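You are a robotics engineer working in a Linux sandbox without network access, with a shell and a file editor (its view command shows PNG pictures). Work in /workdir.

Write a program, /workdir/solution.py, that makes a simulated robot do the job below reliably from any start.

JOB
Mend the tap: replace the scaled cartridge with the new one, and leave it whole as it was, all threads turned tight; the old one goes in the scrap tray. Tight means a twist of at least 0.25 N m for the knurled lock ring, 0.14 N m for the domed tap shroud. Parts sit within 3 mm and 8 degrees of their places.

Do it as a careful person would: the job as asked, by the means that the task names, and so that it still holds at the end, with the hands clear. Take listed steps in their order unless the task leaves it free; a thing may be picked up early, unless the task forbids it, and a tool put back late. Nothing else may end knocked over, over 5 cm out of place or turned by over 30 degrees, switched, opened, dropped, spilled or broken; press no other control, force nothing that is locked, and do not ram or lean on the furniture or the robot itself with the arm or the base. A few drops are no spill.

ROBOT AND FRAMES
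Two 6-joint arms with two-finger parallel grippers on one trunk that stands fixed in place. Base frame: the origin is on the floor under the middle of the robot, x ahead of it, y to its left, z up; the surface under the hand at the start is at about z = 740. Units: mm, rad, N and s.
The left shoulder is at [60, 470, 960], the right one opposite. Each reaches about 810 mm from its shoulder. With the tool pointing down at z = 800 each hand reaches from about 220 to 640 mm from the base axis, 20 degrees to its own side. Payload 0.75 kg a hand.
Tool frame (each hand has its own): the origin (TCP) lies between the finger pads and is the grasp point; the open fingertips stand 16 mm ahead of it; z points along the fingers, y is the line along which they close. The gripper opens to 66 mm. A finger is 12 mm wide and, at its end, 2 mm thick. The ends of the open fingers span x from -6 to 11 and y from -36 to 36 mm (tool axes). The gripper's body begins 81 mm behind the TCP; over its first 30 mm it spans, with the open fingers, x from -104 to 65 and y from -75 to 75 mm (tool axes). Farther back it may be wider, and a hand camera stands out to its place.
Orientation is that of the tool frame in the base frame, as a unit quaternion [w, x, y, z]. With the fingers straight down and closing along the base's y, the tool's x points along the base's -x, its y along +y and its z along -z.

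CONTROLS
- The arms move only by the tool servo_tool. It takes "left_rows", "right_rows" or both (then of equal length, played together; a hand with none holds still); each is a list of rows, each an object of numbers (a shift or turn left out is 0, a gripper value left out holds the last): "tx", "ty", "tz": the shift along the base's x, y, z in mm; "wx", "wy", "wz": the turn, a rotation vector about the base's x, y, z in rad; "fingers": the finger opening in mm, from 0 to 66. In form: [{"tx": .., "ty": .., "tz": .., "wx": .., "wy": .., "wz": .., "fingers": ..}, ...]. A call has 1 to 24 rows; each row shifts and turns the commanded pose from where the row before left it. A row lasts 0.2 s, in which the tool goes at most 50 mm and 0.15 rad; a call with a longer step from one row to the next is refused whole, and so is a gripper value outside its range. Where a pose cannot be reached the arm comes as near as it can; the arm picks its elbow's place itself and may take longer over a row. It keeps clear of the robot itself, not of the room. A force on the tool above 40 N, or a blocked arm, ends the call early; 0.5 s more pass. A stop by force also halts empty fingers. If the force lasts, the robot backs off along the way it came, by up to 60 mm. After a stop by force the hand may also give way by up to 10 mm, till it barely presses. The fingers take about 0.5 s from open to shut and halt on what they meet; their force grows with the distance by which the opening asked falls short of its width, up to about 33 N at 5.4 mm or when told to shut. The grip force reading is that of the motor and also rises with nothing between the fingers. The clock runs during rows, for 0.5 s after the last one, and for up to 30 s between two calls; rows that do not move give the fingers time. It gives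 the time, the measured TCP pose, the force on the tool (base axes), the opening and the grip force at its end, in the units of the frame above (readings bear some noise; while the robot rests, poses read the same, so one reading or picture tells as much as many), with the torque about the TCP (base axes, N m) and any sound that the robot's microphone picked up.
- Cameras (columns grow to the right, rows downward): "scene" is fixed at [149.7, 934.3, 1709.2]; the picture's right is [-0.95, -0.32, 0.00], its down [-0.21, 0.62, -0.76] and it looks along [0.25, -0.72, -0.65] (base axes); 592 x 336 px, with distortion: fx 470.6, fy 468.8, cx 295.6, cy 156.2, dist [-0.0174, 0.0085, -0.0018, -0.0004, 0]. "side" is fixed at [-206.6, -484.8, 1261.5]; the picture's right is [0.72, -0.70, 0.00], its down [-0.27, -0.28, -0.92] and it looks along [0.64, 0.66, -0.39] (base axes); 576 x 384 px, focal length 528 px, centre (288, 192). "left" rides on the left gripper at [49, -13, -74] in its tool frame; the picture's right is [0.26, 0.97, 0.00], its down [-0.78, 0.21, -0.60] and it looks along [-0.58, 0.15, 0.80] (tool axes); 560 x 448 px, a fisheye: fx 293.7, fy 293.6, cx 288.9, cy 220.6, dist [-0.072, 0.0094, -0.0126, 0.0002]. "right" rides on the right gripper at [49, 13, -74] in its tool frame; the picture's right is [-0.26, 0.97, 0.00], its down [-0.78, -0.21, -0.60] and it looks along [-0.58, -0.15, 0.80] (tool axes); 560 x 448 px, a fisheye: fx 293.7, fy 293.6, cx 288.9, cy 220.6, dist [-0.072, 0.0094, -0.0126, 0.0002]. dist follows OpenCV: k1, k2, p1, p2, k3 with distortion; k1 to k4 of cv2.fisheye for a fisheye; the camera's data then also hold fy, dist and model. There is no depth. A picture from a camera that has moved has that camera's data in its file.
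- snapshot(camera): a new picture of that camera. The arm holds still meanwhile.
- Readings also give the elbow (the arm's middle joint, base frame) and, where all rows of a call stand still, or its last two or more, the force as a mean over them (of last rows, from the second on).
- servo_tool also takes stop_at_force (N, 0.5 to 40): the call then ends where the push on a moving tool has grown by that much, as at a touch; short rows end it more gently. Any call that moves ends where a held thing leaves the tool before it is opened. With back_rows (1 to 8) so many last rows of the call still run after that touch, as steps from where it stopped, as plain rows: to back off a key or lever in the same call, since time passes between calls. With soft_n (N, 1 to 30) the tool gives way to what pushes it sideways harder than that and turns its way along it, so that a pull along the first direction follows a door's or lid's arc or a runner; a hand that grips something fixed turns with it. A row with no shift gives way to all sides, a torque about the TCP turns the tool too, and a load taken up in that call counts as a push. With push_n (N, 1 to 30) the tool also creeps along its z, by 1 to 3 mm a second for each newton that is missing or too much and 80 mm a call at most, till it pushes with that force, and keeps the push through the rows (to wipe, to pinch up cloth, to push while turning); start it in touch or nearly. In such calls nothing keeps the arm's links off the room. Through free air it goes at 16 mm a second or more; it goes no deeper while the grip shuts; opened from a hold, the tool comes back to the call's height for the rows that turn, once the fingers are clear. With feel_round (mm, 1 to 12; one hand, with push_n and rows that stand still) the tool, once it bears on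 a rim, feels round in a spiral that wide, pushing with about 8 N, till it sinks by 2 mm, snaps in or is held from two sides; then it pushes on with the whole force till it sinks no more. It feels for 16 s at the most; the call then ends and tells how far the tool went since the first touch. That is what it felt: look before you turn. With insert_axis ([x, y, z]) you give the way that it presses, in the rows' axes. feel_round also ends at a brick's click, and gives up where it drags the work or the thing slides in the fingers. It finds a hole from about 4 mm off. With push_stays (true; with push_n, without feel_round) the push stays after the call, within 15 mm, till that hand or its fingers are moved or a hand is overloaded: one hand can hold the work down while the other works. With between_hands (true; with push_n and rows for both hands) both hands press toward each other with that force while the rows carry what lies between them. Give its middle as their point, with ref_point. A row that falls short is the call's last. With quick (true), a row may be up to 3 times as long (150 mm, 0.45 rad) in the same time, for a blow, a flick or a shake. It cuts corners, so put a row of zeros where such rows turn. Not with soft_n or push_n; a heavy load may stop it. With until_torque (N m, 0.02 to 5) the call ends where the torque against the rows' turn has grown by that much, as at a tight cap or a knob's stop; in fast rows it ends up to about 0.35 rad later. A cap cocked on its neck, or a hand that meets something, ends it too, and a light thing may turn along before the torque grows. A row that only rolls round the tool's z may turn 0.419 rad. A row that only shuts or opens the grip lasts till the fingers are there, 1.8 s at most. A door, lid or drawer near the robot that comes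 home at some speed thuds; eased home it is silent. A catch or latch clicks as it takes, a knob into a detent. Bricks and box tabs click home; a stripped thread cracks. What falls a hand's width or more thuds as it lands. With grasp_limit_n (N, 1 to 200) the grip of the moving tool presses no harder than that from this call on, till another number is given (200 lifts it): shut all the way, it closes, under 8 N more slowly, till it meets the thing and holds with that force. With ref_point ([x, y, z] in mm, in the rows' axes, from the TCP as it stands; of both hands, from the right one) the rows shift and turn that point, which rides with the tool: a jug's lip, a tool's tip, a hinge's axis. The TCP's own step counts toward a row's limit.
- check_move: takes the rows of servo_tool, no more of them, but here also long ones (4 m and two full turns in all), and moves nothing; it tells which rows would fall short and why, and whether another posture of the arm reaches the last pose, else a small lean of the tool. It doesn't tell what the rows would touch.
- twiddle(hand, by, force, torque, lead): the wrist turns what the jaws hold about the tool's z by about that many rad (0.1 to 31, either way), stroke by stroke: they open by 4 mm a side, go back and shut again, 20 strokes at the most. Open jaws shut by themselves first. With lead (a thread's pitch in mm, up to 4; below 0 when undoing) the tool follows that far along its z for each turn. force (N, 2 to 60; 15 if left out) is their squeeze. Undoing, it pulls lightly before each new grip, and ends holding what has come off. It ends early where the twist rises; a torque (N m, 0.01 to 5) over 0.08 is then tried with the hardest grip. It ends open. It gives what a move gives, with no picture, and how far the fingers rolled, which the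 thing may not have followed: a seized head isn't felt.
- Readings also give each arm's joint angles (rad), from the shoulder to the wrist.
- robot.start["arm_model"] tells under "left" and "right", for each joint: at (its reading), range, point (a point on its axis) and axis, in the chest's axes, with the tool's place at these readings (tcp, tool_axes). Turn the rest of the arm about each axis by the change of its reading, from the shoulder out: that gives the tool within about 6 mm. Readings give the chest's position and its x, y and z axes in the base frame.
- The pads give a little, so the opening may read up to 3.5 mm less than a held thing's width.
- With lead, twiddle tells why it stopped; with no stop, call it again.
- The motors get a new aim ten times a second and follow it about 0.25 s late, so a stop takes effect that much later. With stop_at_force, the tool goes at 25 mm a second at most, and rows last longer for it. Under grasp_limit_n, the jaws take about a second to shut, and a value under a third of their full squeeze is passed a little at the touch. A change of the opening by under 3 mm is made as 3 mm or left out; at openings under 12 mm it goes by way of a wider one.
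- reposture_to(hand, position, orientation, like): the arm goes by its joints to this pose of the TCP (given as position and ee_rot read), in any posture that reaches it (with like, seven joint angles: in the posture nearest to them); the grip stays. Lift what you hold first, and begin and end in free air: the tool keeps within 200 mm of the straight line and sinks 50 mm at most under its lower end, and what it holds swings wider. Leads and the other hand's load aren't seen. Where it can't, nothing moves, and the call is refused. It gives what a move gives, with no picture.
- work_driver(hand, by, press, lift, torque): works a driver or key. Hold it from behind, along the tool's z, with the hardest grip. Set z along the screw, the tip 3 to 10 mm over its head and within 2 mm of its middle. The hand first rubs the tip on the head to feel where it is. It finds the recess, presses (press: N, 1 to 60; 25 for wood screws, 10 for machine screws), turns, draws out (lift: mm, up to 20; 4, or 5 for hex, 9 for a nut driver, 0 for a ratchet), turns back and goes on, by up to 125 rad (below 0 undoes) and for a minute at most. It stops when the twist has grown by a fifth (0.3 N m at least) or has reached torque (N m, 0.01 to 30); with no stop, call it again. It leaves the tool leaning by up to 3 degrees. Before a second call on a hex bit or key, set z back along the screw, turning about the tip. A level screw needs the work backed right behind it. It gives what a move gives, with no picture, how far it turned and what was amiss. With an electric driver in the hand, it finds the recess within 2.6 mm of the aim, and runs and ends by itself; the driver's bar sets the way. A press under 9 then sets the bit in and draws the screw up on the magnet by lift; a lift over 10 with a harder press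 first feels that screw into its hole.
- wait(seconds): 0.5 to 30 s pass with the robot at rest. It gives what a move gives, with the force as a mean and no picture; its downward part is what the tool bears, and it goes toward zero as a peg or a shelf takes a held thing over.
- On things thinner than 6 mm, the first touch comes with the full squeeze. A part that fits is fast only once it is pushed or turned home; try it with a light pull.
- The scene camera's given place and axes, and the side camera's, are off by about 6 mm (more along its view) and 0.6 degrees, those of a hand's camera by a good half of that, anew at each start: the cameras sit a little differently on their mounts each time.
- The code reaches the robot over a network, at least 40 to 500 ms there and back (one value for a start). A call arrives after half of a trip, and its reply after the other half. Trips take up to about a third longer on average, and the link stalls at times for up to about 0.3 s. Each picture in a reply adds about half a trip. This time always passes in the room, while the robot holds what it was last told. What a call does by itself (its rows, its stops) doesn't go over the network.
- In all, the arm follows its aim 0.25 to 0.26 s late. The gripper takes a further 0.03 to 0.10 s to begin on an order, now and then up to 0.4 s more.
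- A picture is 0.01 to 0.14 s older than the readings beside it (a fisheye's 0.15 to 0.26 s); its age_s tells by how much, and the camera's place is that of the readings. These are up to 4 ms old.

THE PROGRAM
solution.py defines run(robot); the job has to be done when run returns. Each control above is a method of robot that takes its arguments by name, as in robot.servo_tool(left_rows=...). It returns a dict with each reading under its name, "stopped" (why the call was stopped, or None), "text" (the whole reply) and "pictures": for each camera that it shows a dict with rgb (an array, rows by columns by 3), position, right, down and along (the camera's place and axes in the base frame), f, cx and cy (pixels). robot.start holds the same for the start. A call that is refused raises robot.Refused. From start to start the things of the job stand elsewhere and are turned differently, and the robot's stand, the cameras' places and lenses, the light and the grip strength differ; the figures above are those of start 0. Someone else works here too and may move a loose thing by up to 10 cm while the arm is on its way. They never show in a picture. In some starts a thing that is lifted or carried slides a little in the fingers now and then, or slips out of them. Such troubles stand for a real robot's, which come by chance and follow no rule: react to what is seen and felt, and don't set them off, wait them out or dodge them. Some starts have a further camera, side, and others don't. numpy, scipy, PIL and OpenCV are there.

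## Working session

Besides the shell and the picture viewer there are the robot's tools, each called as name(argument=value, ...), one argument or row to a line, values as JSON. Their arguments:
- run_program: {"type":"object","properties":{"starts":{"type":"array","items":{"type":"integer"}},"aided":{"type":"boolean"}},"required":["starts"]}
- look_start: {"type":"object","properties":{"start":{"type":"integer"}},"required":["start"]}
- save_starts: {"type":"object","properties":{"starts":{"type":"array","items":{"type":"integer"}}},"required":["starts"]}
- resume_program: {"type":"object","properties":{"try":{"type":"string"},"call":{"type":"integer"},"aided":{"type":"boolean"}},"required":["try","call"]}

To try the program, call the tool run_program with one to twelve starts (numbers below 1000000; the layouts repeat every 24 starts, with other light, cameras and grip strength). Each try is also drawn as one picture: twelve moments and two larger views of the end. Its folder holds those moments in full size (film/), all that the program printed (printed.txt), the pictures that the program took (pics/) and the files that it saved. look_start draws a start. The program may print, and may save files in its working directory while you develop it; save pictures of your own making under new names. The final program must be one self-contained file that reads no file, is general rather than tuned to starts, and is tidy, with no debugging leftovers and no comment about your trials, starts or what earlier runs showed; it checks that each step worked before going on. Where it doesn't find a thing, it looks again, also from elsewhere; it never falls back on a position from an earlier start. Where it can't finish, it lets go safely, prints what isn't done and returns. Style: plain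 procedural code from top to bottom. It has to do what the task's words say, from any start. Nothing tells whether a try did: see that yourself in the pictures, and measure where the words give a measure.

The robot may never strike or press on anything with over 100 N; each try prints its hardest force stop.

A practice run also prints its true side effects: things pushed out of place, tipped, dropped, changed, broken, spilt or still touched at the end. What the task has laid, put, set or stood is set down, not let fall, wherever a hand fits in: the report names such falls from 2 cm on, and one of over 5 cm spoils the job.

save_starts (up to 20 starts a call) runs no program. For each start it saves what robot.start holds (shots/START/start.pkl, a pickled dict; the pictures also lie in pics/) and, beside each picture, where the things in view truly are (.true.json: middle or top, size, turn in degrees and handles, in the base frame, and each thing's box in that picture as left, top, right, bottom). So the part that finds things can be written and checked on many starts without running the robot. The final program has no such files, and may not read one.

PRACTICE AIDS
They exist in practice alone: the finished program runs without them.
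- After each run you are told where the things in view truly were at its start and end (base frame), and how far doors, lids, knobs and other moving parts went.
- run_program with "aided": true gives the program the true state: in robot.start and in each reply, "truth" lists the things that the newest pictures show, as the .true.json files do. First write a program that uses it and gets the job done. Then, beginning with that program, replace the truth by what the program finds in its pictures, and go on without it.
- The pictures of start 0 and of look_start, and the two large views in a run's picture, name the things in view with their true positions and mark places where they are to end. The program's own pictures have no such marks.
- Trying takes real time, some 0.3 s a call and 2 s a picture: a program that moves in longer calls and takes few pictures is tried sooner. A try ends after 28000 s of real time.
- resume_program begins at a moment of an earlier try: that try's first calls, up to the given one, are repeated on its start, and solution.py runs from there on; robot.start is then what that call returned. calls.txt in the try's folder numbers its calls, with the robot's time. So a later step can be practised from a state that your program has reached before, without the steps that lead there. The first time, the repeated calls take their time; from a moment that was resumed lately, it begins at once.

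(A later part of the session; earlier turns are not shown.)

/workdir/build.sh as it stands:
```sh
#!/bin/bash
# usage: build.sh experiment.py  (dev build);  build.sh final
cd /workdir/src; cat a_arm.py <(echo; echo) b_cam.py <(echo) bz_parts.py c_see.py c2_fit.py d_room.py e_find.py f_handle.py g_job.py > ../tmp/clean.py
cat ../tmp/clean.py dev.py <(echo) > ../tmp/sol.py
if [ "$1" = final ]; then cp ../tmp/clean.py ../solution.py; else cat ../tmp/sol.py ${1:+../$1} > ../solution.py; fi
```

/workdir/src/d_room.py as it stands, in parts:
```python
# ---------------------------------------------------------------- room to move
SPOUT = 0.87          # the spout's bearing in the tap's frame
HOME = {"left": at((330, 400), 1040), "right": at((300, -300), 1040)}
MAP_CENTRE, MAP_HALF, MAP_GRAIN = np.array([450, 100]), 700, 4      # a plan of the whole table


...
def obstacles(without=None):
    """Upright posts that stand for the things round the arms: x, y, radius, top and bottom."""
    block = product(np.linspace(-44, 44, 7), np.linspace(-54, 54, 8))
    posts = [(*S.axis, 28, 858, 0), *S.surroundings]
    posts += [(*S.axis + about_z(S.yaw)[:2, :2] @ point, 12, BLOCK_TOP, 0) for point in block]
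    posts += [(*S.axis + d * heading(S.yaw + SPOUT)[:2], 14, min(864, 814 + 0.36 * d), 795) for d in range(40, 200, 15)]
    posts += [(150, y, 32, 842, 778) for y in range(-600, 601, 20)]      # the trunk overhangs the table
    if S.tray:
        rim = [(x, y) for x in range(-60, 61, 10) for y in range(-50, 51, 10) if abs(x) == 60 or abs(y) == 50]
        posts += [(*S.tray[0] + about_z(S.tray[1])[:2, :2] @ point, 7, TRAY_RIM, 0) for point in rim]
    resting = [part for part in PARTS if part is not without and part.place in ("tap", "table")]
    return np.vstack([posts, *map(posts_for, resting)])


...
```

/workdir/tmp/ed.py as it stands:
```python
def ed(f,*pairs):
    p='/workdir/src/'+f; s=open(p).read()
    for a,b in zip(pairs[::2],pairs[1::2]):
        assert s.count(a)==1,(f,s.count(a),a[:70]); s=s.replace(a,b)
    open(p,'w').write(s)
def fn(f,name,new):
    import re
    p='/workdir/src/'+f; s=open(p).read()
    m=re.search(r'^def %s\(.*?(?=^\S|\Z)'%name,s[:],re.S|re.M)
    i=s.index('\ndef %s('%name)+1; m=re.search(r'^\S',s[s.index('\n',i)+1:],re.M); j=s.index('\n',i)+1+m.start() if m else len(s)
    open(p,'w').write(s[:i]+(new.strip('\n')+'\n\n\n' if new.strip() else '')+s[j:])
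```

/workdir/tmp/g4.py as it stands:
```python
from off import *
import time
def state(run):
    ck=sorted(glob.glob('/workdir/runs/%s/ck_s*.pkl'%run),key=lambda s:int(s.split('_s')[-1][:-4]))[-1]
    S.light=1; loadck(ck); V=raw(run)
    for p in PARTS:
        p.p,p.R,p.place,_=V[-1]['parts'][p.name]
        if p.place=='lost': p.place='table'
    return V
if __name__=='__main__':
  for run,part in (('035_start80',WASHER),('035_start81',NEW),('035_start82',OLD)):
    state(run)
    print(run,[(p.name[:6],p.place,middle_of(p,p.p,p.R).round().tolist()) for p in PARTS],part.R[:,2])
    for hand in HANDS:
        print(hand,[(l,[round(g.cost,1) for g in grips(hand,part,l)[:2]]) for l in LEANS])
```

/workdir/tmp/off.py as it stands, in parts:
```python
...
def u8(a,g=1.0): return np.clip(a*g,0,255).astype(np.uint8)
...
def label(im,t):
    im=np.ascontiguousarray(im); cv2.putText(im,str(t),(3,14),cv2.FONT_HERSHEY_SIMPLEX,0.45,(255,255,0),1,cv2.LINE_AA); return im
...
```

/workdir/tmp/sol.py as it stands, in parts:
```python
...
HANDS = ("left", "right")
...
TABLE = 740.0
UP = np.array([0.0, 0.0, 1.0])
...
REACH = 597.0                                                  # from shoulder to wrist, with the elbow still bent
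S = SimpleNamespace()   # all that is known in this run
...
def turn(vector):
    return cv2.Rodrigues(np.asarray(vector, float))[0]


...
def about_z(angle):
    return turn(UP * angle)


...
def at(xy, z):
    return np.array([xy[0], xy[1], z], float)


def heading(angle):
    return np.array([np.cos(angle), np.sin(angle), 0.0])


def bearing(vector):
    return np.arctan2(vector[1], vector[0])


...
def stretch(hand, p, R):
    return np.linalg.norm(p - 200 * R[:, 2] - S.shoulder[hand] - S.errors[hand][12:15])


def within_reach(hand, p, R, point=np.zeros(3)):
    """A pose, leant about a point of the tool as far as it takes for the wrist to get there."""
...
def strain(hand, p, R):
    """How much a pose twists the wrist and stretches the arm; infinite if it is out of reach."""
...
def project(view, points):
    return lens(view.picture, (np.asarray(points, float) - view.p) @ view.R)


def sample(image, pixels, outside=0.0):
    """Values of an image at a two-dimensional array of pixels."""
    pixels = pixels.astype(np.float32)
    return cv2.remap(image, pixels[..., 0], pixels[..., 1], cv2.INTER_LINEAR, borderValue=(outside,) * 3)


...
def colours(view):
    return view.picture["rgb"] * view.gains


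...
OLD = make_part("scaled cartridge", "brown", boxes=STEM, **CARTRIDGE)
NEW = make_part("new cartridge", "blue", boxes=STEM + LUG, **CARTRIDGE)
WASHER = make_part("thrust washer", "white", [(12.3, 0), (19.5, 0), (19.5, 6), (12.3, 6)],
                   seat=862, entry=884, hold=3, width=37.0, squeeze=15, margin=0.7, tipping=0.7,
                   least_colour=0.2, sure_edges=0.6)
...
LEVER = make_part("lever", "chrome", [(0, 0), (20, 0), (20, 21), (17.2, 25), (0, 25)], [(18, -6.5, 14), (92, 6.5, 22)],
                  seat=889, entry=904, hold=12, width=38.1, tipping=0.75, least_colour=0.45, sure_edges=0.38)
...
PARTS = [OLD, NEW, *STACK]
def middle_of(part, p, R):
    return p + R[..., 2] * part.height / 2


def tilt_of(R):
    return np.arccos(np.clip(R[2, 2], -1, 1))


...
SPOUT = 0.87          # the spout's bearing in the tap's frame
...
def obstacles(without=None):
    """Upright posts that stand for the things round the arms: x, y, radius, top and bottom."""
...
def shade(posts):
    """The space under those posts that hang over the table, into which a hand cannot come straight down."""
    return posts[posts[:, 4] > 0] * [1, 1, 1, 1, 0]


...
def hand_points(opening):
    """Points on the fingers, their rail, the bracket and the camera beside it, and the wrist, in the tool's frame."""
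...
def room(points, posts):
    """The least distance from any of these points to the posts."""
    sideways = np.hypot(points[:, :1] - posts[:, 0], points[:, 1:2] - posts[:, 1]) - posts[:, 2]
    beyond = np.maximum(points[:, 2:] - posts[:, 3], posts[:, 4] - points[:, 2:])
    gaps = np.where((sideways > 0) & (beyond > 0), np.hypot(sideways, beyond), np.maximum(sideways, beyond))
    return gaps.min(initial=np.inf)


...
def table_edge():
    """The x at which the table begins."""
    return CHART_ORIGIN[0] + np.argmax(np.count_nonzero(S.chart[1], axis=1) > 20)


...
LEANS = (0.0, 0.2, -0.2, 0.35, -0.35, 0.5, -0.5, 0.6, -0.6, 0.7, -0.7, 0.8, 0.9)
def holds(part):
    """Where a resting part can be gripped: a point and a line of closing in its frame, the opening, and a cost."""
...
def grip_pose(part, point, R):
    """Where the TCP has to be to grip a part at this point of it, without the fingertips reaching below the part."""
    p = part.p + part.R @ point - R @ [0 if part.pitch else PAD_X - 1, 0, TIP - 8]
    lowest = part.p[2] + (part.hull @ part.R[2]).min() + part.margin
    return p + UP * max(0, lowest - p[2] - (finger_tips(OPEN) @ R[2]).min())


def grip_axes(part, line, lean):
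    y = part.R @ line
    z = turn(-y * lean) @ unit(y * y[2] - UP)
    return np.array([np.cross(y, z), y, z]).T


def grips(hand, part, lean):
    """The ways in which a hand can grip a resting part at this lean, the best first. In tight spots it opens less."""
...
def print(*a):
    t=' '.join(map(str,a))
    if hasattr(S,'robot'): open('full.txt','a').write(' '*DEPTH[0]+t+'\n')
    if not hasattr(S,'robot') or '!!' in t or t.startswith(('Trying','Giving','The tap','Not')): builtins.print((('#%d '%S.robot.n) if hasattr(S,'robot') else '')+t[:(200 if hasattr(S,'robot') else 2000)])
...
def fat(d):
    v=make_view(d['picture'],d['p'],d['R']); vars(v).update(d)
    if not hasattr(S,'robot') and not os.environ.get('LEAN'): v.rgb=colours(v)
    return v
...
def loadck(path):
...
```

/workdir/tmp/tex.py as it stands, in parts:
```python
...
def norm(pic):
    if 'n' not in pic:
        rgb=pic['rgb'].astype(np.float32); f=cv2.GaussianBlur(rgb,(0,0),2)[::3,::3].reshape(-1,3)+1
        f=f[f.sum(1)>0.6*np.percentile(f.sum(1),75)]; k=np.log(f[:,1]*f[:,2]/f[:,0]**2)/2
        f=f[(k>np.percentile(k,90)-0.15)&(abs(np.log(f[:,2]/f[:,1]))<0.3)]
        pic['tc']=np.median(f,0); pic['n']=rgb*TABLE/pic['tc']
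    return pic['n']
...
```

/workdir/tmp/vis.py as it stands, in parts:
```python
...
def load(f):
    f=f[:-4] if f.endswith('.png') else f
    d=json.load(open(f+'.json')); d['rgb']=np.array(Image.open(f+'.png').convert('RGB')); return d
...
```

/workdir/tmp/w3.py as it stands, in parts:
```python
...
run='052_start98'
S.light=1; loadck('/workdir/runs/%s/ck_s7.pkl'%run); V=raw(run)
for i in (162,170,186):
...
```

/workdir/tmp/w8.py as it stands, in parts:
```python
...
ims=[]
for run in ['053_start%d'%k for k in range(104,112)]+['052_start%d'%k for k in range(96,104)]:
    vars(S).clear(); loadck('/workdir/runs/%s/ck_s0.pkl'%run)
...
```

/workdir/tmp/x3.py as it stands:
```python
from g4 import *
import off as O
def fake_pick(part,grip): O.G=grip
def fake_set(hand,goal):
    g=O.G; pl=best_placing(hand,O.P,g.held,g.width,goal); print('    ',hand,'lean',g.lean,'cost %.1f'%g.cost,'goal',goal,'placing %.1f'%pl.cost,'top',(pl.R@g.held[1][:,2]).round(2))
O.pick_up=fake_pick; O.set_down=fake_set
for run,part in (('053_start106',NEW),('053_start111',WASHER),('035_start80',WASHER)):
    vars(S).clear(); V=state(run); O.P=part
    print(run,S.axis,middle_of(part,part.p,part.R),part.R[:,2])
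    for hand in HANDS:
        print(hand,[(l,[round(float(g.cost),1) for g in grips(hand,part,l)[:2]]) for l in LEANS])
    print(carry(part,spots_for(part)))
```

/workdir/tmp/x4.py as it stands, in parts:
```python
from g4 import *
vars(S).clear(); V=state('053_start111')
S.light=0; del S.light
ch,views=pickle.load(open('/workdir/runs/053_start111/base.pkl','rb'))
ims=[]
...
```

View /workdir/tmp/g1.png

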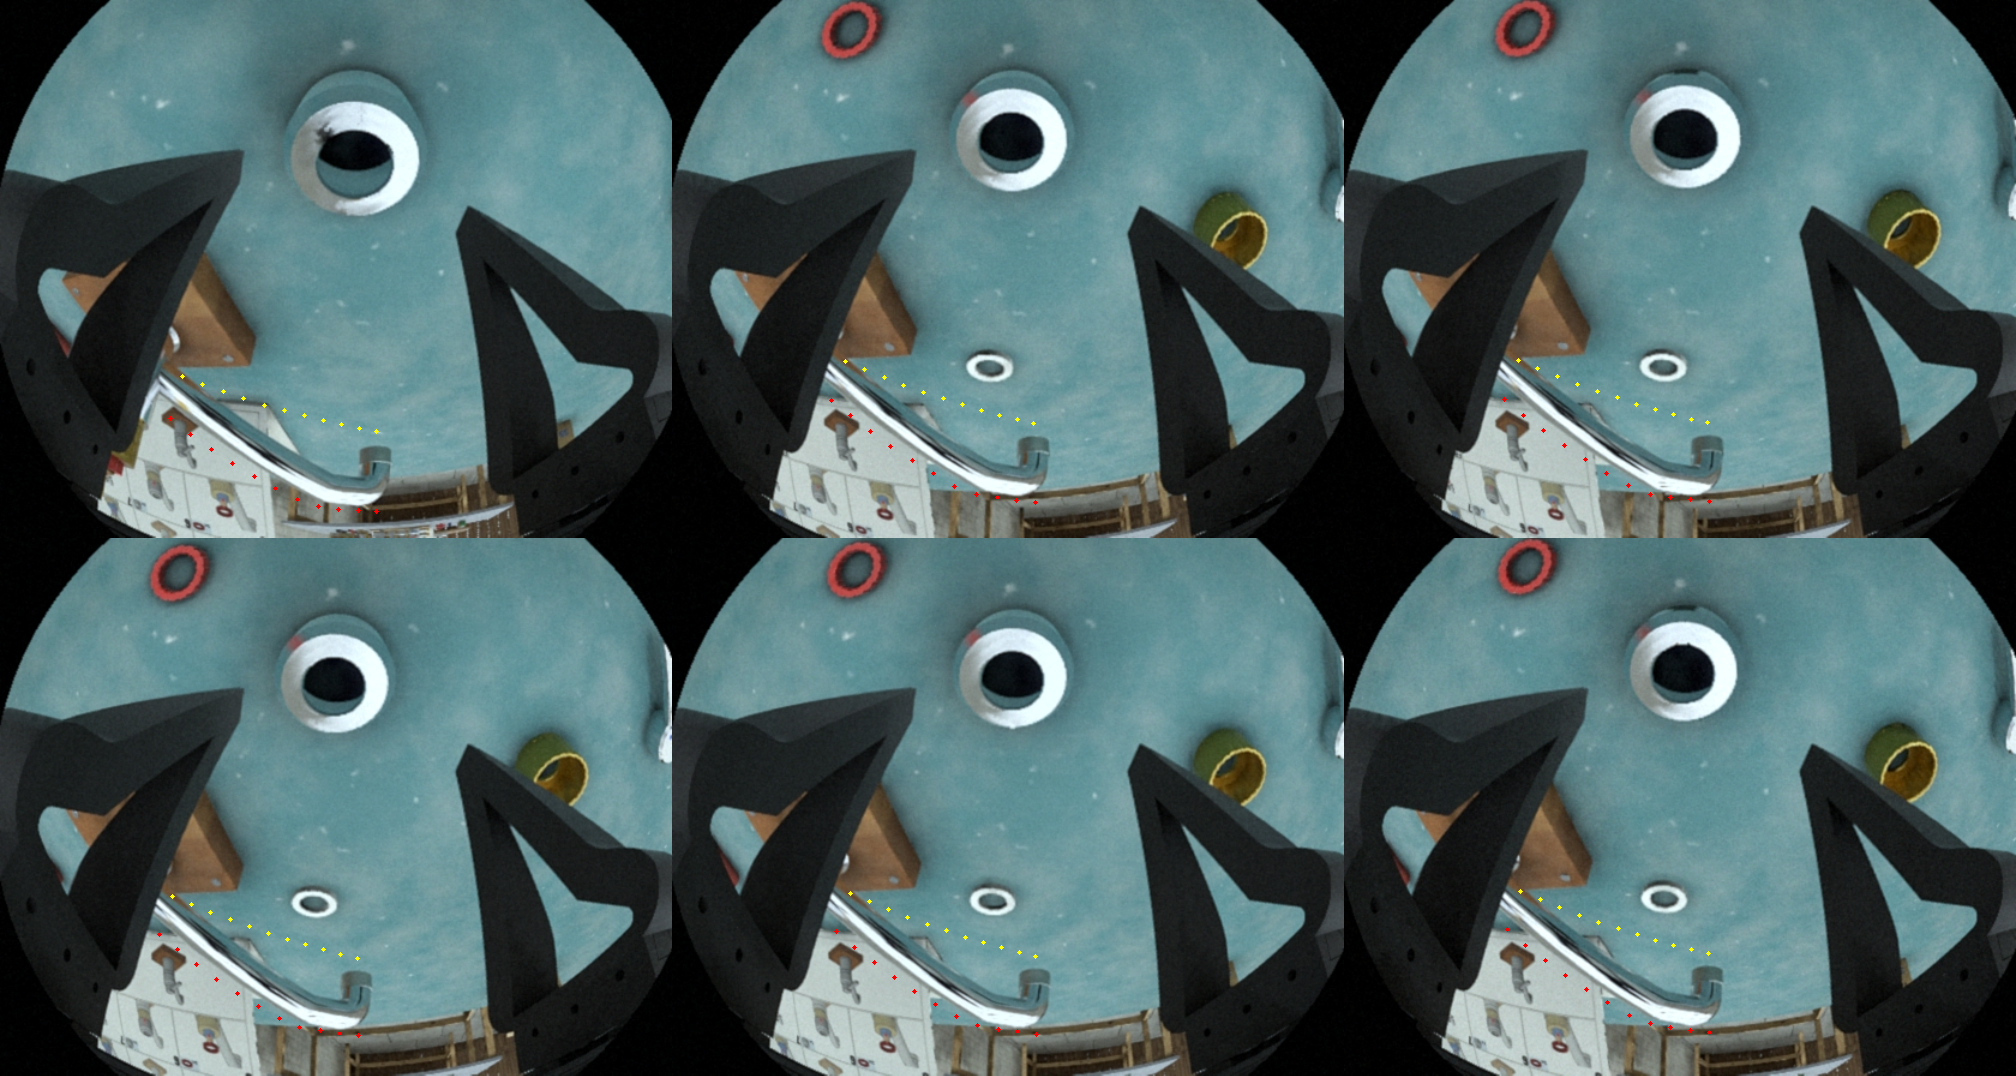

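```bash
cd /workdir/tmp && cat > x5.py <<'EOF'
from g4 import *
vars(S).clear(); V=state('053_start111')
del S.light
ch,views=pickle.load(open('/workdir/runs/053_start111/base.pkl','rb'))
ims=[]
cands=[]
h=heading(S.yaw+SPOUT)
c=at(S.axis,830)+120*h
for v in views+V:
    d=c-v['p']; dist=np.linalg.norm(d); 
    if d@v['R'][:,2]>0.75*dist: cands.append((abs(d[2])/dist+abs(d@h)/dist*0.5+dist/1000,v))
cands.sort(key=lambda a:a[0])
for _,v in [cands[0],cands[1]]:
    v=fat(v); print(v.p)
    D,Z=np.meshgrid(np.arange(0,230,0.25),np.arange(890,760,-0.25))
    im=np.ascontiguousarray(u8(sample(colours(v),project(v,at(S.axis,0)+D[...,None]*h+Z[...,None]*UP))))
    for z in range(780,890,20): cv2.line(im,(0,(890-z)*4),(920,(890-z)*4),(255,255,0),1); cv2.putText(im,str(z),(2,(890-z)*4-2),0,0.4,(255,0,0))
    for d in range(20,230,20): cv2.line(im,(d*4,0),(d*4,520),(255,255,0),1); cv2.putText(im,str(d),(d*4+2,12),0,0.4,(255,0,0))
    ims.append(im)
Image.fromarray(np.hstack(ims)).save('g1.png')
EOF
python x5.py
```

```text
[330.48 312.37 897.08]
[340.41 312.4  922.72]
```

View /workdir/tmp/g1.png

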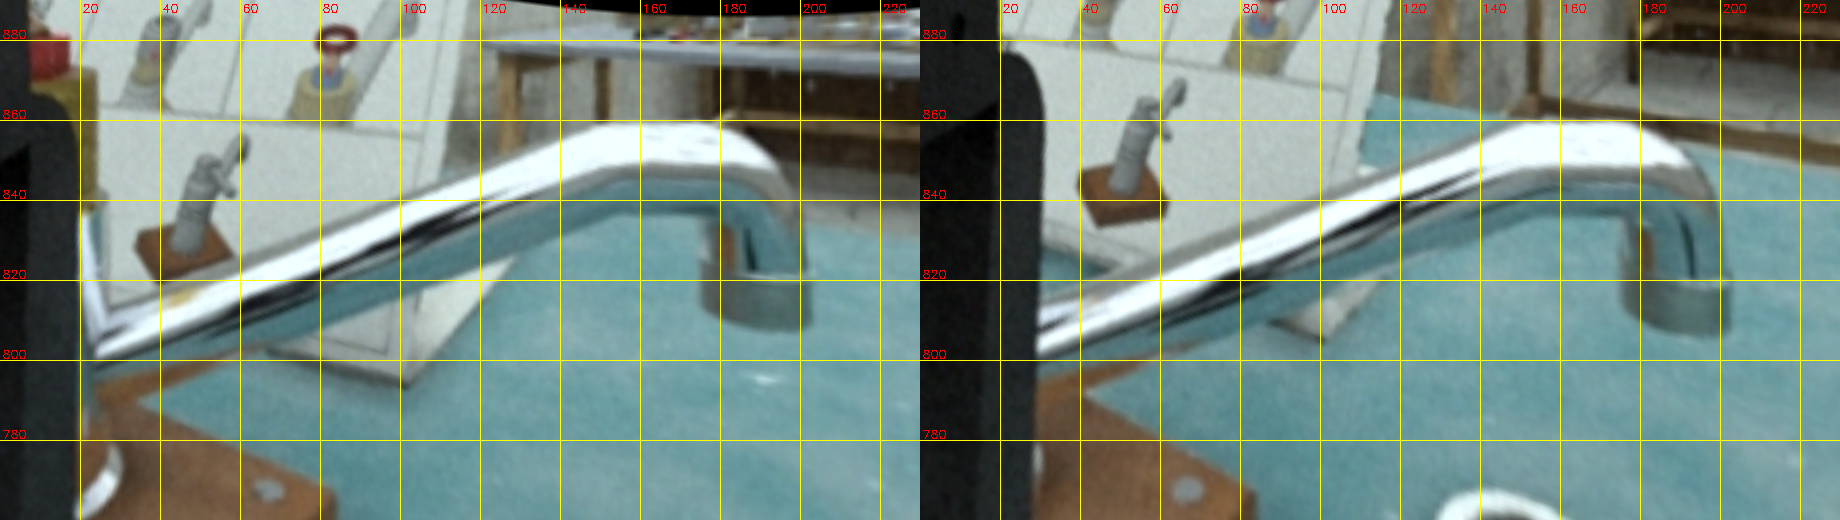

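```bash
cd /workdir/tmp && cat ed.py; cat > e_1.py <<'EOF'
from ed import *
ed('d_room.py','''    posts += [(*S.axis + d * heading(S.yaw + SPOUT)[:2], 14, min(864, 814 + 0.36 * d), 795) for d in range(40, 200, 15)]
''','''    posts += [(*S.axis + out * heading(S.yaw + SPOUT)[:2], *size) for out, *size in SPOUT_POSTS]
''','''SPOUT = 0.87          # the spout's bearing in the tap's frame
''','''SPOUT = 0.87          # the spout's bearing in the tap's frame
SPOUT_POSTS = [(out, 13, min(862, 807 + 0.38 * out), 777 + 0.37 * out) for out in range(40, 175, 12)]
SPOUT_POSTS += [(189, 14, 860, 807)]
''')
EOF
python e_1.py && cd .. && ./build.sh && cd tmp && timeout 300 python -u x3.py
```

```text
def ed(f,*pairs):
    p='/workdir/src/'+f; s=open(p).read()
    for a,b in zip(pairs[::2],pairs[1::2]):
        assert s.count(a)==1,(f,s.count(a),a[:70]); s=s.replace(a,b)
    open(p,'w').write(s)
def fn(f,name,new):
    import re
    p='/workdir/src/'+f; s=open(p).read()
    m=re.search(r'^def %s\(.*?(?=^\S|\Z)'%name,s[:],re.S|re.M)
    i=s.index('\ndef %s('%name)+1; m=re.search(r'^\S',s[s.index('\n',i)+1:],re.M); j=s.index('\n',i)+1+m.start() if m else len(s)
    open(p,'w').write(s[:i]+(new.strip('\n')+'\n\n\n' if new.strip() else '')+s[j:])
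053_start106 [467.34 127.32] [625.15 312.25 756.05] [ 1.   -0.03 -0.04]
left [(0.0, []), (0.2, []), (-0.2, []), (0.35, []), (-0.35, []), (0.5, []), (-0.5, []), (0.6, []), (-0.6, []), (0.7, []), (-0.7, []), (0.8, []), (0.9, [])]
right [(0.0, []), (0.2, []), (-0.2, []), (0.35, []), (-0.35, []), (0.5, []), (-0.5, []), (0.6, []), (-0.6, []), (0.7, []), (-0.7, []), (0.8, []), (0.9, [])]
False
053_start111 [464.63 128.95] [572.4  238.46 743.  ] [0. 0. 1.]
left [(0.0, []), (0.2, []), (-0.2, []), (0.35, []), (-0.35, []), (0.5, []), (-0.5, []), (0.6, []), (-0.6, []), (0.7, []), (-0.7, []), (0.8, []), (0.9, [])]
right [(0.0, []), (0.2, []), (-0.2, []), (0.35, []), (-0.35, []), (0.5, []), (-0.5, []), (0.6, []), (-0.6, []), (0.7, []), (-0.7, []), (0.8, []), (0.9, [])]
False
035_start80 [461.27 126.91] [493.77 218.54 743.  ] [0. 0. 1.]
left [(0.0, []), (0.2, []), (-0.2, []), (0.35, []), (-0.35, []), (0.5, [2.8]), (-0.5, []), (0.6, [2.9, 3.1]), (-0.6, [7.2]), (0.7, [2.9]), (-0.7, [2.9]), (0.8, [3.5]), (0.9, [])]
right [(0.0, []), (0.2, []), (-0.2, []), (0.35, []), (-0.35, []), (0.5, []), (-0.5, []), (0.6, []), (-0.6, []), (0.7, []), (-0.7, []), (0.8, []), (0.9, [])]
     left lean 0.5 cost 2.8 goal [490. 300. 740.] placing 1.1 top [-0.  0.  1.]
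True
```

```bash
cd /workdir/tmp && cat > x6.py <<'EOF'
from g4 import *
for run,part in (('053_start111',WASHER),('053_start106',NEW)):
    vars(S).clear(); V=state(run); print(run,S.axis,middle_of(part,part.p,part.R),part.R[:,2])
    posts=obstacles(part); best=[]
    for lean in (*LEANS,-0.8,-0.9,1.0):
        for point,line,width,cost in holds(part):
            R=grip_axes(part,line,lean); p=grip_pose(part,point,R)
            if abs(R[2,1])<0.5 and stretch('left',p,R)<REACH-12 and np.isfinite(strain('left',p,R)):
                points=hand_points(width+11); body=points[points[:,2]<-50]
                placed=p+np.vstack([points,body-UP*25,body-UP*50])@R.T
                gaps=[room(x[None],posts) for x in placed]; k=int(np.argmin(gaps))
                sp=(gaps[k],room(p+(points-UP*50)@R.T,shade(posts)),3*((p+body@R.T)[:,2].min()-TABLE-6))
                best.append((round(min(sp),1),np.round(sp,1),lean,R[:,2].round(2),R[:,1].round(2),((placed[k]-p)@R).round(),placed[k].round(),strain('left',*within_reach('left',p+UP*110,R))))
    for b in sorted(best,key=lambda b:-b[0])[:6]: print(*b)
EOF
python x6.py
```

```text
053_start111 [464.63 128.95] [572.4  238.46 743.  ] [0. 0. 1.]
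-2.2 [-2.2  7.7 50.3] 0.7 [-0.24 -0.6  -0.76] [ 0.93 -0.37  0.  ] [ -35.    0. -100.] [588. 277. 858.] 0.557004543961588
-2.2 [-2.2  0.4 50.3] 0.7 [-0.11 -0.63 -0.76] [ 0.98 -0.18  0.  ] [ -35.    0. -100.] [580. 279. 858.] 0.31217562036154467
-3.6 [-3.6  0.6 36.7] -0.7 [-0.11 -0.63 -0.76] [-0.98  0.18  0.  ] [ 65.  25. -60.] [547. 239. 843.] 0.27605448942812794
-3.8 [ -3.8  -1.9 174.2] 0.2 [-0.14 -0.14 -0.98] [ 0.72 -0.69  0.  ] [-35.  -0. -75.] [559. 224. 839.] 0.5849725030301705
-3.9 [ -3.9   0.1 200.1] 0.0 [ 0.  0. -1.] [ 0.72 -0.69  0.  ] [-35.  -0. -75.] [547. 212. 832.] 0.4132116959529757
-4.1 [ -4.1  -1.8 187.2] -0.2 [-0.14 -0.14 -0.98] [-0.72  0.69  0.  ] [ 65.   0. -60.] [539. 204. 829.] 0.5214303097973945
053_start106 [467.34 127.32] [625.15 312.25 756.05] [ 1.   -0.03 -0.04]
-0.0 [ -0.   22.  134.9] 0.35 [ 0.34 -0.36 -0.87] [ 0.01  0.92 -0.38] [  9. -20.  16.] [629. 290. 760.] 0.07786024911109797
-1.2 [ -1.2  20.8 100.7] 0.5 [ 0.47 -0.34 -0.81] [ 0.01  0.92 -0.38] [  0. -75. -75.] [594. 272. 859.] 0.08759881305432829
-1.4 [ -1.4  24.7 149.2] 0.2 [ 0.19 -0.38 -0.91] [ 0.01  0.92 -0.38] [ 35. -75. -75.] [584. 272. 859.] 0.07762242855814841
-2.4 [ -2.4  33.  161.1] 0.0 [-0.01 -0.38 -0.92] [ 0.01  0.92 -0.38] [ -8. -17.  -8.] [643. 302. 781.] 0.4885316989646777
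-5.3 [ -5.3   5.1 103. ] 0.5 [ 0.48 -0.18 -0.86] [ 0.02  0.98 -0.19] [ -0. -50. -75.] [594. 278. 838.] 0.035254191201503506
-6.6 [ -6.6  -6.6 117.7] 0.5 [ 0.48 -0.01 -0.88] [ 0.03  1.   -0.  ] [ -0. -50. -75.] [594. 263. 830.] 0.09845973167649524
```

```bash
cd /workdir/runs && for d in 03[1-9]_* 04* 05*; do f=$d/printed.txt; [ -f $f ] || continue; inj=$(grep -c '!! drop' $f); real=$(grep -c 'slipped' $f); end=$(grep -E 'Giving|mended|Nothing' $f | tail -1 | cut -c1-90); echo "$d inj=$inj real=$real $end"; done
```

```text
031_start50 inj=0 real=0 #819 The tap is mended.
031_start58 inj=0 real=0 #846 The tap is mended.
031_start61 inj=0 real=0 #1054 The tap is mended.
031_start62 inj=0 real=0 #850 The tap is mended.
031_start65 inj=0 real=0 #1066 The tap is mended.
031_start67 inj=0 real=0 #808 The tap is mended.
031_start70 inj=0 real=0 #832 The tap is mended.
031_start71 inj=0 real=0 #816 The tap is mended.
032_start61 inj=0 real=0 
033_start67 inj=0 real=0 
034_start72 inj=0 real=0 #752 The tap is mended.
034_start73 inj=0 real=0 #864 The tap is mended.
034_start74 inj=0 real=0 #788 The tap is mended.
034_start75 inj=0 real=0 #843 The tap is mended.
034_start76 inj=0 real=0 #767 The tap is mended.
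034_start77 inj=0 real=0 #777 The tap is mended.
034_start78 inj=0 real=0 #781 The tap is mended.
034_start79 inj=0 real=0 #885 The tap is mended.
035_start80 inj=3 real=0 #584 Giving up: no hand can take hold of the thrust washer.
035_start81 inj=4 real=0 #568 Giving up: no hand can take hold of the new cartridge.
035_start82 inj=3 real=0 #610 Giving up: no hand can take hold of the scaled cartridge.
035_start83 inj=3 real=0 #901 The tap is mended.
035_start84 inj=4 real=0 #948 The tap is mended.
035_start85 inj=3 real=0 #1155 The tap is mended.
035_start86 inj=1 real=0 #991 The tap is mended.
035_start87 inj=1 real=0 #1012 Giving up: the shroud cannot be found.
036_start87 inj=0 real=0 
037_start82 inj=0 real=0 
038_start87 inj=0 real=0 
039_start81 inj=0 real=0 
040_start80 inj=0 real=0 
041_start87 inj=0 real=1 
042_start88 inj=3 real=0 #1031 The tap is mended.
042_start89 inj=5 real=0 #1230 Giving up: no hand can take hold of the thrust washer.
042_start90 inj=3 real=0 #1055 The tap is mended.
042_start91 inj=3 real=0 #546 Giving up: no hand can take hold of the new cartridge.
042_start92 inj=1 real=0 #843 The tap is mended.
042_start93 inj=5 real=0 #1320 Giving up: the lock ring cannot be found.
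042_start94 inj=3 real=0 #1236 Giving up: the shroud is not where it was.
042_start95 inj=4 real=0 #993 The tap is mended.
043_start94 inj=0 real=0 
044_start89 inj=0 real=0 
045_start89 inj=0 real=0 
046_start89 inj=0 real=0 
047_start1000 inj=0 real=1 The tap is mended.
047_start1001 inj=0 real=0 The tap is mended.
047_start1002 inj=0 real=0 The tap is mended.
047_start1003 inj=0 real=0 The tap is mended.
047_start1004 inj=0 real=1 The tap is mended.
047_start1005 inj=0 real=0 The tap is mended.
047_start1006 inj=0 real=1 The tap is mended.
047_start1007 inj=0 real=0 The tap is mended.
048_start1008 inj=0 real=0 The tap is mended.
048_start1009 inj=0 real=3 The tap is mended.
048_start1010 inj=0 real=2 The tap is mended.
048_start1011 inj=0 real=2 The tap is mended.
048_start1012 inj=0 real=1 The tap is mended.
048_start1013 inj=0 real=0 The tap is mended.
048_start1014 inj=0 real=0 The tap is mended.
048_start1015 inj=0 real=0 The tap is mended.
049_start1003 inj=0 real=0 #707 Giving up: no hand can take hold of the hot limit ring.
049_start1009 inj=0 real=0 #814 The tap is mended.
049_start1010 inj=0 real=1 #948 The tap is mended.
049_start1011 inj=0 real=0 #858 The tap is mended.
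050_start1011 inj=0 real=0 
051_start79 inj=0 real=0 
052_start100 inj=3 real=0 #1170 The tap is mended.
052_start101 inj=3 real=0 #1031 Giving up: something is in the way of the shroud.
052_start102 inj=2 real=0 #858 The tap is mended.
052_start103 inj=7 real=0 #1380 The tap is mended.
052_start96 inj=5 real=0 #1160 The tap is mended.
052_start97 inj=2 real=0 #1068 The tap is mended.
052_start98 inj=5 real=3 #1962 The tap is mended.
052_start99 inj=1 real=0 #982 The tap is mended.
053_start104 inj=5 real=1 #1214 The tap is mended.
053_start105 inj=6 real=0 #1338 The tap is mended.
053_start106 inj=1 real=1 #671 Giving up: no hand can take hold of the new cartridge.
053_start107 inj=6 real=2 #1268 The tap is mended.
053_start108 inj=1 real=0 #1767 Giving up: the shroud cannot be found.
053_start109 inj=3 real=2 #2318 Giving up: the shroud cannot be found.
053_start110 inj=5 real=0 #1122 The tap is mended.
053_start111 inj=4 real=0 #1581 Giving up: no hand can take hold of the thrust washer.
```

```bash
cd /workdir/tmp && sed -i "s/for run,part in (('053_start106',NEW),('053_start111',WASHER),('035_start80',WASHER)):/for run,part in (('042_start89',WASHER),('042_start91',NEW),('049_start1003',LIMIT)):/" x3.py && timeout 300 python -u x3.py; cat > x7.py <<'EOF'
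from g4 import *
ims=[]
for run,part in (('042_start89',WASHER),('042_start91',NEW),('053_start106',NEW),('053_start111',WASHER)):
    vars(S).clear(); V=state(run)
    ims.append(np.hstack([label(u8(colours(fat(v))),run)[::1,::1] for v in V[-3:]]))
im=np.vstack(ims); Image.fromarray(im).resize((im.shape[1]*3//4,im.shape[0]*3//4)).save('g1.png')
EOF
python x7.py
```

```text
042_start89 [517.21 133.57] [196.85 201.3  757.3 ] [ 0.11 -0.98  0.19]
left [(0.0, []), (0.2, []), (-0.2, []), (0.35, []), (-0.35, []), (0.5, []), (-0.5, []), (0.6, []), (-0.6, []), (0.7, []), (-0.7, []), (0.8, []), (0.9, [])]
right [(0.0, []), (0.2, []), (-0.2, []), (0.35, []), (-0.35, []), (0.5, []), (-0.5, []), (0.6, []), (-0.6, []), (0.7, []), (-0.7, []), (0.8, []), (0.9, [])]
False
042_start91 [470.12 133.74] [429.98 -56.48 756.89] [-0.98 -0.21 -0.  ]
left [(0.0, []), (0.2, []), (-0.2, []), (0.35, []), (-0.35, []), (0.5, []), (-0.5, []), (0.6, []), (-0.6, []), (0.7, []), (-0.7, []), (0.8, []), (0.9, [])]
right [(0.0, []), (0.2, []), (-0.2, []), (0.35, []), (-0.35, []), (0.5, []), (-0.5, []), (0.6, []), (-0.6, []), (0.7, []), (-0.7, []), (0.8, []), (0.9, [])]
False
049_start1003 [470.74 133.82] [490.04 -80.8  759.96] [0.01 0.99 0.14]
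left [(0.0, []), (0.2, []), (-0.2, []), (0.35, []), (-0.35, []), (0.5, []), (-0.5, []), (0.6, []), (-0.6, []), (0.7, []), (-0.7, []), (0.8, []), (0.9, [])]
right [(0.0, []), (0.2, []), (-0.2, []), (0.35, []), (-0.35, []), (0.5, []), (-0.5, []), (0.6, []), (-0.6, []), (0.7, []), (-0.7, []), (0.8, []), (0.9, [])]
False
```

View /workdir/tmp/g1.png

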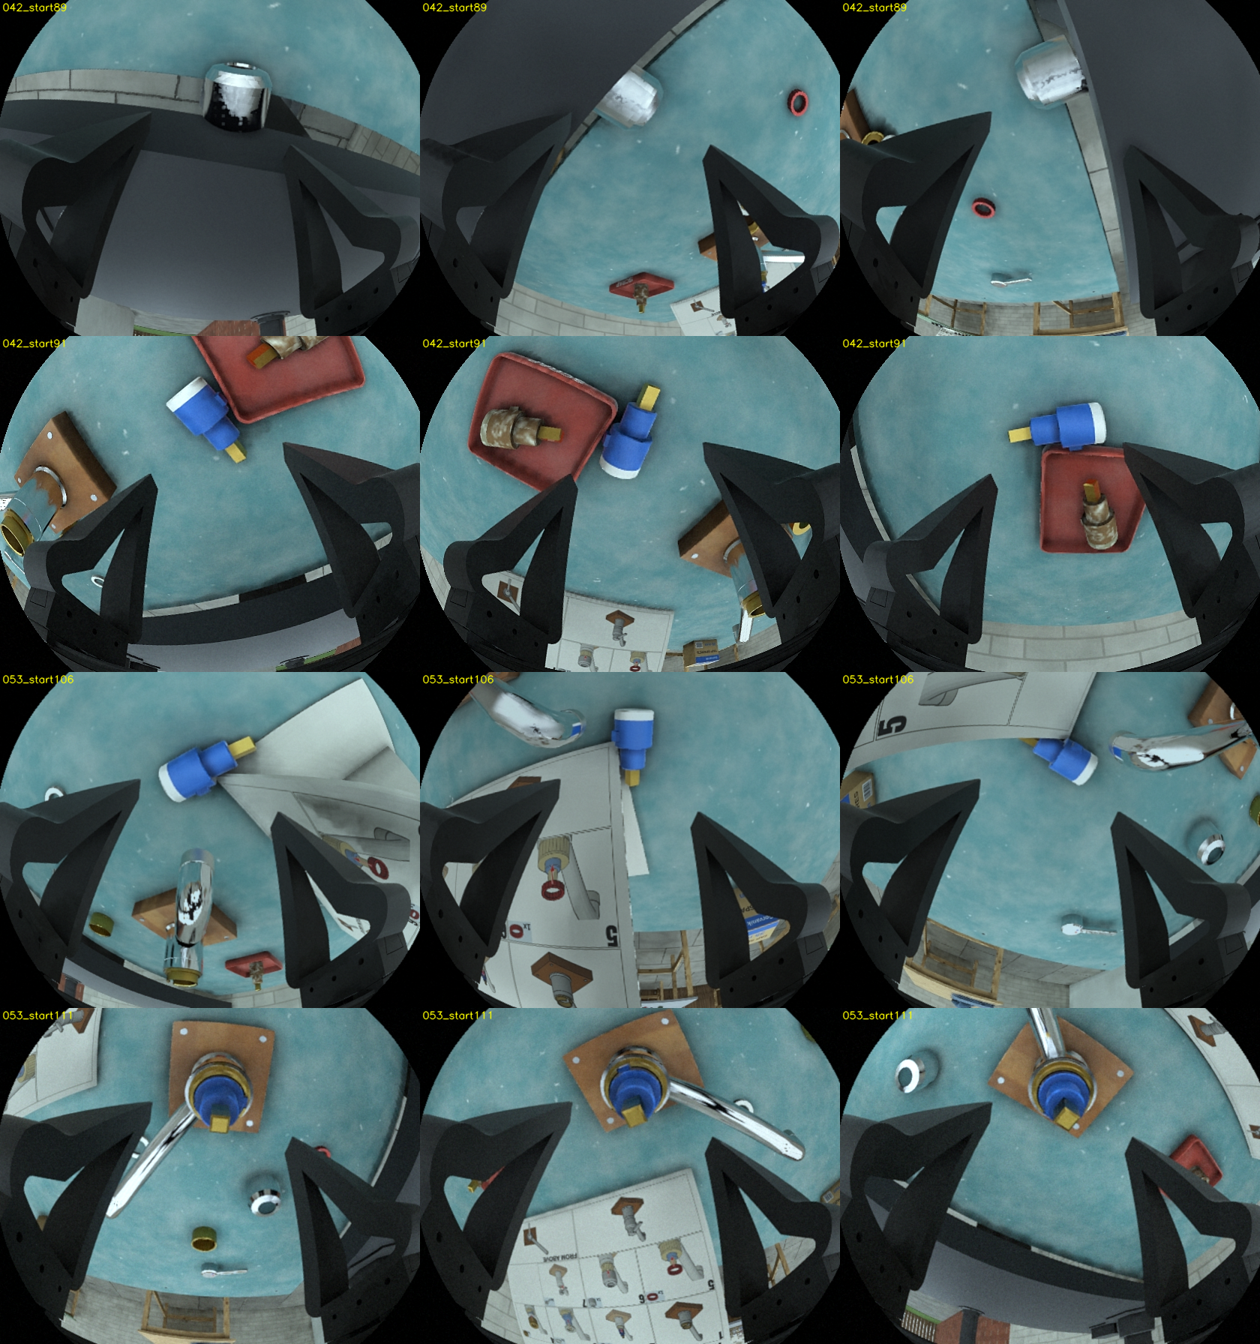

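```bash
cd /workdir/tmp && cat > e_2.py <<'EOF'
from ed import *
fn('f_handle.py','holds','''
def holds(part):
    """Where a resting part can be gripped: a point and a line of closing in its frame, the opening, and a cost."""
    if part is LEVER:
        best = np.pi / 2 if tilt_of(part.R) < 1.0 else 0.87
        ways = [(UP * part.hold, heading(side * angle), part.width, 3 * abs(angle - best))
                for angle in (0.87, 1.2, np.pi / 2) for side in (-1, 1)]
        ways += [(np.array([45, 0, 18]), UP, 7.0, 0), (np.array([70, 0, 18]), UP, 7.0, 3), (UP * 12.5, UP, 23.5, 2)]
        ways += [(np.array([x, 0, 18]), heading(np.pi / 2), 12.0, cost) for x, cost in ((45, 3), (70, 5))]
        return [(point, side * line, width, cost) for point, line, width, cost in ways for side in (-1, 1)]
    lines = [heading(bearing(part.R[2]) + np.pi / 2 + angle) for angle in np.arange(0, 6.2, np.pi / 16)]
    ways = [(UP * part.hold, line, part.width, 0) for line in lines]
    if part in (OLD, NEW):
        return ways + [(UP * height, line, width, 12) for height, width in ((12, 33.6), (68, 9.0)) for line in lines]
    ways += [(point + shift * np.cross(UP, line), line, width, 12) for point, line, width, _ in ways for shift in (-4, 4)]
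    ends = [UP * part.height / 2 + lines[0] * shift for shift in (-12, 12) if part.pitch]
    return ways + [(point, side * UP, part.height - 1, 6) for point in ends for side in (-1, 1)]
''')
EOF
python e_2.py && cd .. && ./build.sh && cd tmp && sed -i "s/for run,part in (('042_start89',WASHER),('042_start91',NEW),('049_start1003',LIMIT)):/for run,part in (('053_start111',WASHER),('042_start91',NEW),('053_start106',NEW)):/" x3.py && time timeout 300 python -u x3.py
```

```text
053_start111 [464.63 128.95] [572.4  238.46 743.  ] [0. 0. 1.]
left [(0.0, []), (0.2, []), (-0.2, []), (0.35, []), (-0.35, []), (0.5, []), (-0.5, []), (0.6, []), (-0.6, []), (0.7, []), (-0.7, []), (0.8, []), (0.9, [])]
right [(0.0, []), (0.2, []), (-0.2, []), (0.35, []), (-0.35, []), (0.5, []), (-0.5, []), (0.6, []), (-0.6, []), (0.7, []), (-0.7, []), (0.8, []), (0.9, [])]
False
042_start91 [470.12 133.74] [429.98 -56.48 756.89] [-0.98 -0.21 -0.  ]
left [(0.0, [15.9, 16.2]), (0.2, [15.7, 16.0]), (-0.2, [16.0, 16.2]), (0.35, [15.9, 16.3]), (-0.35, [16.1, 16.4]), (0.5, [16.1, 16.5]), (-0.5, [16.2, 16.5]), (0.6, [16.3, 16.7]), (-0.6, [16.3, 16.6]), (0.7, [16.5, 16.8]), (-0.7, [16.5, 16.8]), (0.8, [16.6, 16.9]), (0.9, [])]
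right [(0.0, [13.8, 14.8]), (0.2, [14.0, 14.9]), (-0.2, [14.5, 14.5]), (0.35, [14.2, 15.0]), (-0.35, [14.6, 15.5]), (0.5, [14.6, 15.5]), (-0.5, [14.9, 15.8]), (0.6, [14.9, 15.8]), (-0.6, [15.1, 16.0]), (0.7, [15.1, 16.1]), (-0.7, [15.2, 16.2]), (0.8, [15.4, 16.3]), (0.9, [])]
     left lean 0.7 cost 16.5 goal [340. 400. 740.] placing 0.9 top [-0.  0.  1.]
True
053_start106 [467.34 127.32] [625.15 312.25 756.05] [ 1.   -0.03 -0.04]
left [(0.0, [19.6]), (0.2, [15.9]), (-0.2, []), (0.35, [20.2]), (-0.35, []), (0.5, [20.4]), (-0.5, []), (0.6, []), (-0.6, []), (0.7, []), (-0.7, []), (0.8, []), (0.9, [])]
right [(0.0, []), (0.2, []), (-0.2, []), (0.35, []), (-0.35, []), (0.5, []), (-0.5, []), (0.6, []), (-0.6, []), (0.7, []), (-0.7, []), (0.8, []), (0.9, [])]
     left lean 0.2 cost 15.9 goal [490. 290. 740.] placing 10.6 top [-0.22 -0.97 -0.  ]
True
real	0m20.454s
user	0m20.161s
sys	0m0.497s
```

```bash
cd /workdir/tmp && cat > x8.py <<'EOF'
from g4 import *
import off as O
rng=np.random.default_rng(int(sys.argv[1]))
def feasible(part,fallback):
    H=O.holds
    if not fallback: O.holds=lambda part:[h for h in H(part) if h[3]<12]
    try: return any(grips(h,part,l) for l in LEANS for h in HANDS)
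    finally: O.holds=H
out=[]; t0=time.time()
runs=['053_start%d'%k for k in range(104,112)]+['052_start%d'%k for k in range(96,104)]
for run in rng.permutation(runs):
    vars(S).clear(); loadck('/workdir/runs/%s/ck_s7.pkl'%run); S.views=[]
    for part in PARTS:
        if part in (OLD,LEVER): continue
        for _ in range(4):
            keep=(part.p.copy(),part.R.copy(),part.place)
            start=S.axis+rng.uniform(0,1)**1.5*(part.p[:2]-S.axis)
            a=rng.uniform(0,6.28); lying=part is NEW or part.pitch and rng.random()<0.6
            R=about_z(a+np.pi/2*rng.choice([-1,1]))@turn([0,np.pi/2,0]) if lying else np.eye(3)
            posts=obstacles(part); posts=posts[posts[:,4]==0]
            def put(xy):
                part.R=R; part.p=at(xy,TABLE-(part.hull@R[2]).min())-at(R[:2,2]*part.height/2,0); return room(part.p+part.hull@R.T,posts)>-2
            d=0
            while not put(start+d*heading(a)[:2]) and d<400: d+=4
            end=d+rng.exponential(130 if lying else 50)
            while d<end and put(start+(d+2)*heading(a)[:2]): d+=2
            put(start+d*heading(a)[:2]); m=middle_of(part,part.p,part.R); part.place='table'
            if m[0]<table_edge(): res='off'
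            elif feasible(part,False): res='ok'
            elif feasible(part,True): res='fallback'
            else: res='none'
            out.append((part.name,res))
            if res not in('ok','off'): print(run,part.name,res,(m-at(S.axis,0)).round(),'lying' if lying else '')
            part.p,part.R,part.place=keep
    if time.time()-t0>450: break
from collections import Counter
print(sorted(Counter(out).items())); print(Counter(r for _,r in out))
EOF
(timeout 570 python -u x8.py 1 > o1.txt 2>&1 &  timeout 570 python -u x8.py 2 > o2.txt 2>&1; wait); cat o1.txt o2.txt
```

```text
053_start105 new cartridge fallback [   3. -193.  758.] lying
053_start105 new cartridge fallback [  25. -190.  758.] lying
053_start105 new cartridge fallback [ -10. -192.  758.] lying
052_start100 new cartridge fallback [  23. -187.  758.] lying
052_start100 new cartridge none [106. -25. 758.] lying
052_start100 thrust washer none [161. -99. 743.] 
052_start100 lock ring none [121.  21. 764.] lying
052_start100 lock ring fallback [   0. -102.  754.] 
053_start111 new cartridge none [106. -46. 758.] lying
052_start98 new cartridge fallback [ 90.  77. 758.] lying
052_start98 lock ring none [163.  93. 764.] lying
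052_start98 lock ring none [136.  95. 754.] 
052_start98 hot limit ring none [134. -97. 744.] 
052_start98 hot limit ring none [ 92.  91. 744.] 
052_start98 shroud none [149.   9. 767.] lying
052_start102 new cartridge none [-282.  -11.  758.] lying
052_start102 new cartridge none [179. -62. 758.] lying
052_start102 thrust washer none [ 83.  31. 743.] 
052_start102 thrust washer none [ 76.   0. 743.] 
052_start102 lock ring none [ 75.  86. 754.] 
052_start102 lock ring none [573. 319. 764.] lying
052_start102 hot limit ring none [ 94. -58. 744.] 
Traceback (most recent call last):
  File "/workdir/tmp/x8.py", line 12, in <module>
    vars(S).clear(); loadck('/workdir/runs/%s/ck_s7.pkl'%run); S.views=[]
                     ~~~~~~^^^^^^^^^^^^^^^^^^^^^^^^^^^^^^^^^^
  File "<string>", line 1827, in loadck
FileNotFoundError: [Errno 2] No such file or directory: '/workdir/runs/053_start108/ck_s7.pkl'
052_start98 new cartridge fallback [-291. -366.  758.] lying
052_start98 new cartridge fallback [ 115. -149.  758.] lying
052_start98 thrust washer none [ 82.  72. 743.] 
052_start98 hot limit ring none [ 88.  42. 744.] 
052_start98 hot limit ring none [147.  28. 744.] 
052_start98 shroud none [ 92.  26. 767.] lying
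053_start111 new cartridge none [-25.  82. 758.] lying
053_start111 thrust washer none [ 78.  57. 743.] 
053_start111 shroud none [ 98. -14. 764.] 
053_start110 thrust washer none [ 83.  23. 743.] 
053_start110 hot limit ring none [ 78. -28. 744.] 
053_start110 shroud fallback [-82. -53. 764.] 
053_start110 shroud none [101. -81. 764.] 
052_start102 new cartridge fallback [-69.  74. 758.] lying
052_start102 new cartridge none [147.  42. 758.] lying
052_start102 new cartridge fallback [ 140. -107.  758.] lying
052_start102 thrust washer fallback [120. -32. 743.] 
052_start102 lock ring none [118.  86. 754.] 
052_start102 hot limit ring none [ 83. -24. 744.] 
053_start106 thrust washer none [ 98. -60. 743.] 
053_start106 hot limit ring fallback [-106.  165.  744.] 
053_start104 new cartridge none [117.  10. 758.] lying
053_start104 thrust washer none [ 93. -30. 743.] 
053_start104 lock ring none [110.  32. 764.] lying
052_start101 new cartridge fallback [211. 117. 758.] lying
052_start101 thrust washer none [143.  16. 743.] 
052_start101 hot limit ring none [-72.  31. 744.] 
052_start101 shroud none [ 88. -29. 764.] 
052_start103 new cartridge fallback [ -54. -150.  758.] lying
052_start103 thrust washer none [  57. -155.  743.] 
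052_start103 hot limit ring fallback [166. -64. 744.] 
052_start103 hot limit ring none [   4. -174.  744.] 
052_start100 hot limit ring none [113.  -6. 744.] 
052_start97 new cartridge none [111.  29. 758.] lying
052_start97 new cartridge fallback [ -43. -159.  758.] lying
052_start99 new cartridge fallback [-43.  84. 758.] lying
052_start99 hot limit ring none [-86. 156. 744.] 
052_start99 hot limit ring fallback [ 16. -94. 744.] 
053_start109 thrust washer none [ 94. -37. 743.] 
053_start109 hot limit ring fallback [ 59. -90. 744.] 
053_start109 shroud none [104. -56. 764.] 
Traceback (most recent call last):
  File "/workdir/tmp/x8.py", line 12, in <module>
    vars(S).clear(); loadck('/workdir/runs/%s/ck_s7.pkl'%run); S.views=[]
                     ~~~~~~^^^^^^^^^^^^^^^^^^^^^^^^^^^^^^^^^^
  File "<string>", line 1827, in loadck
FileNotFoundError: [Errno 2] No such file or directory: '/workdir/runs/053_start108/ck_s7.pkl'
```

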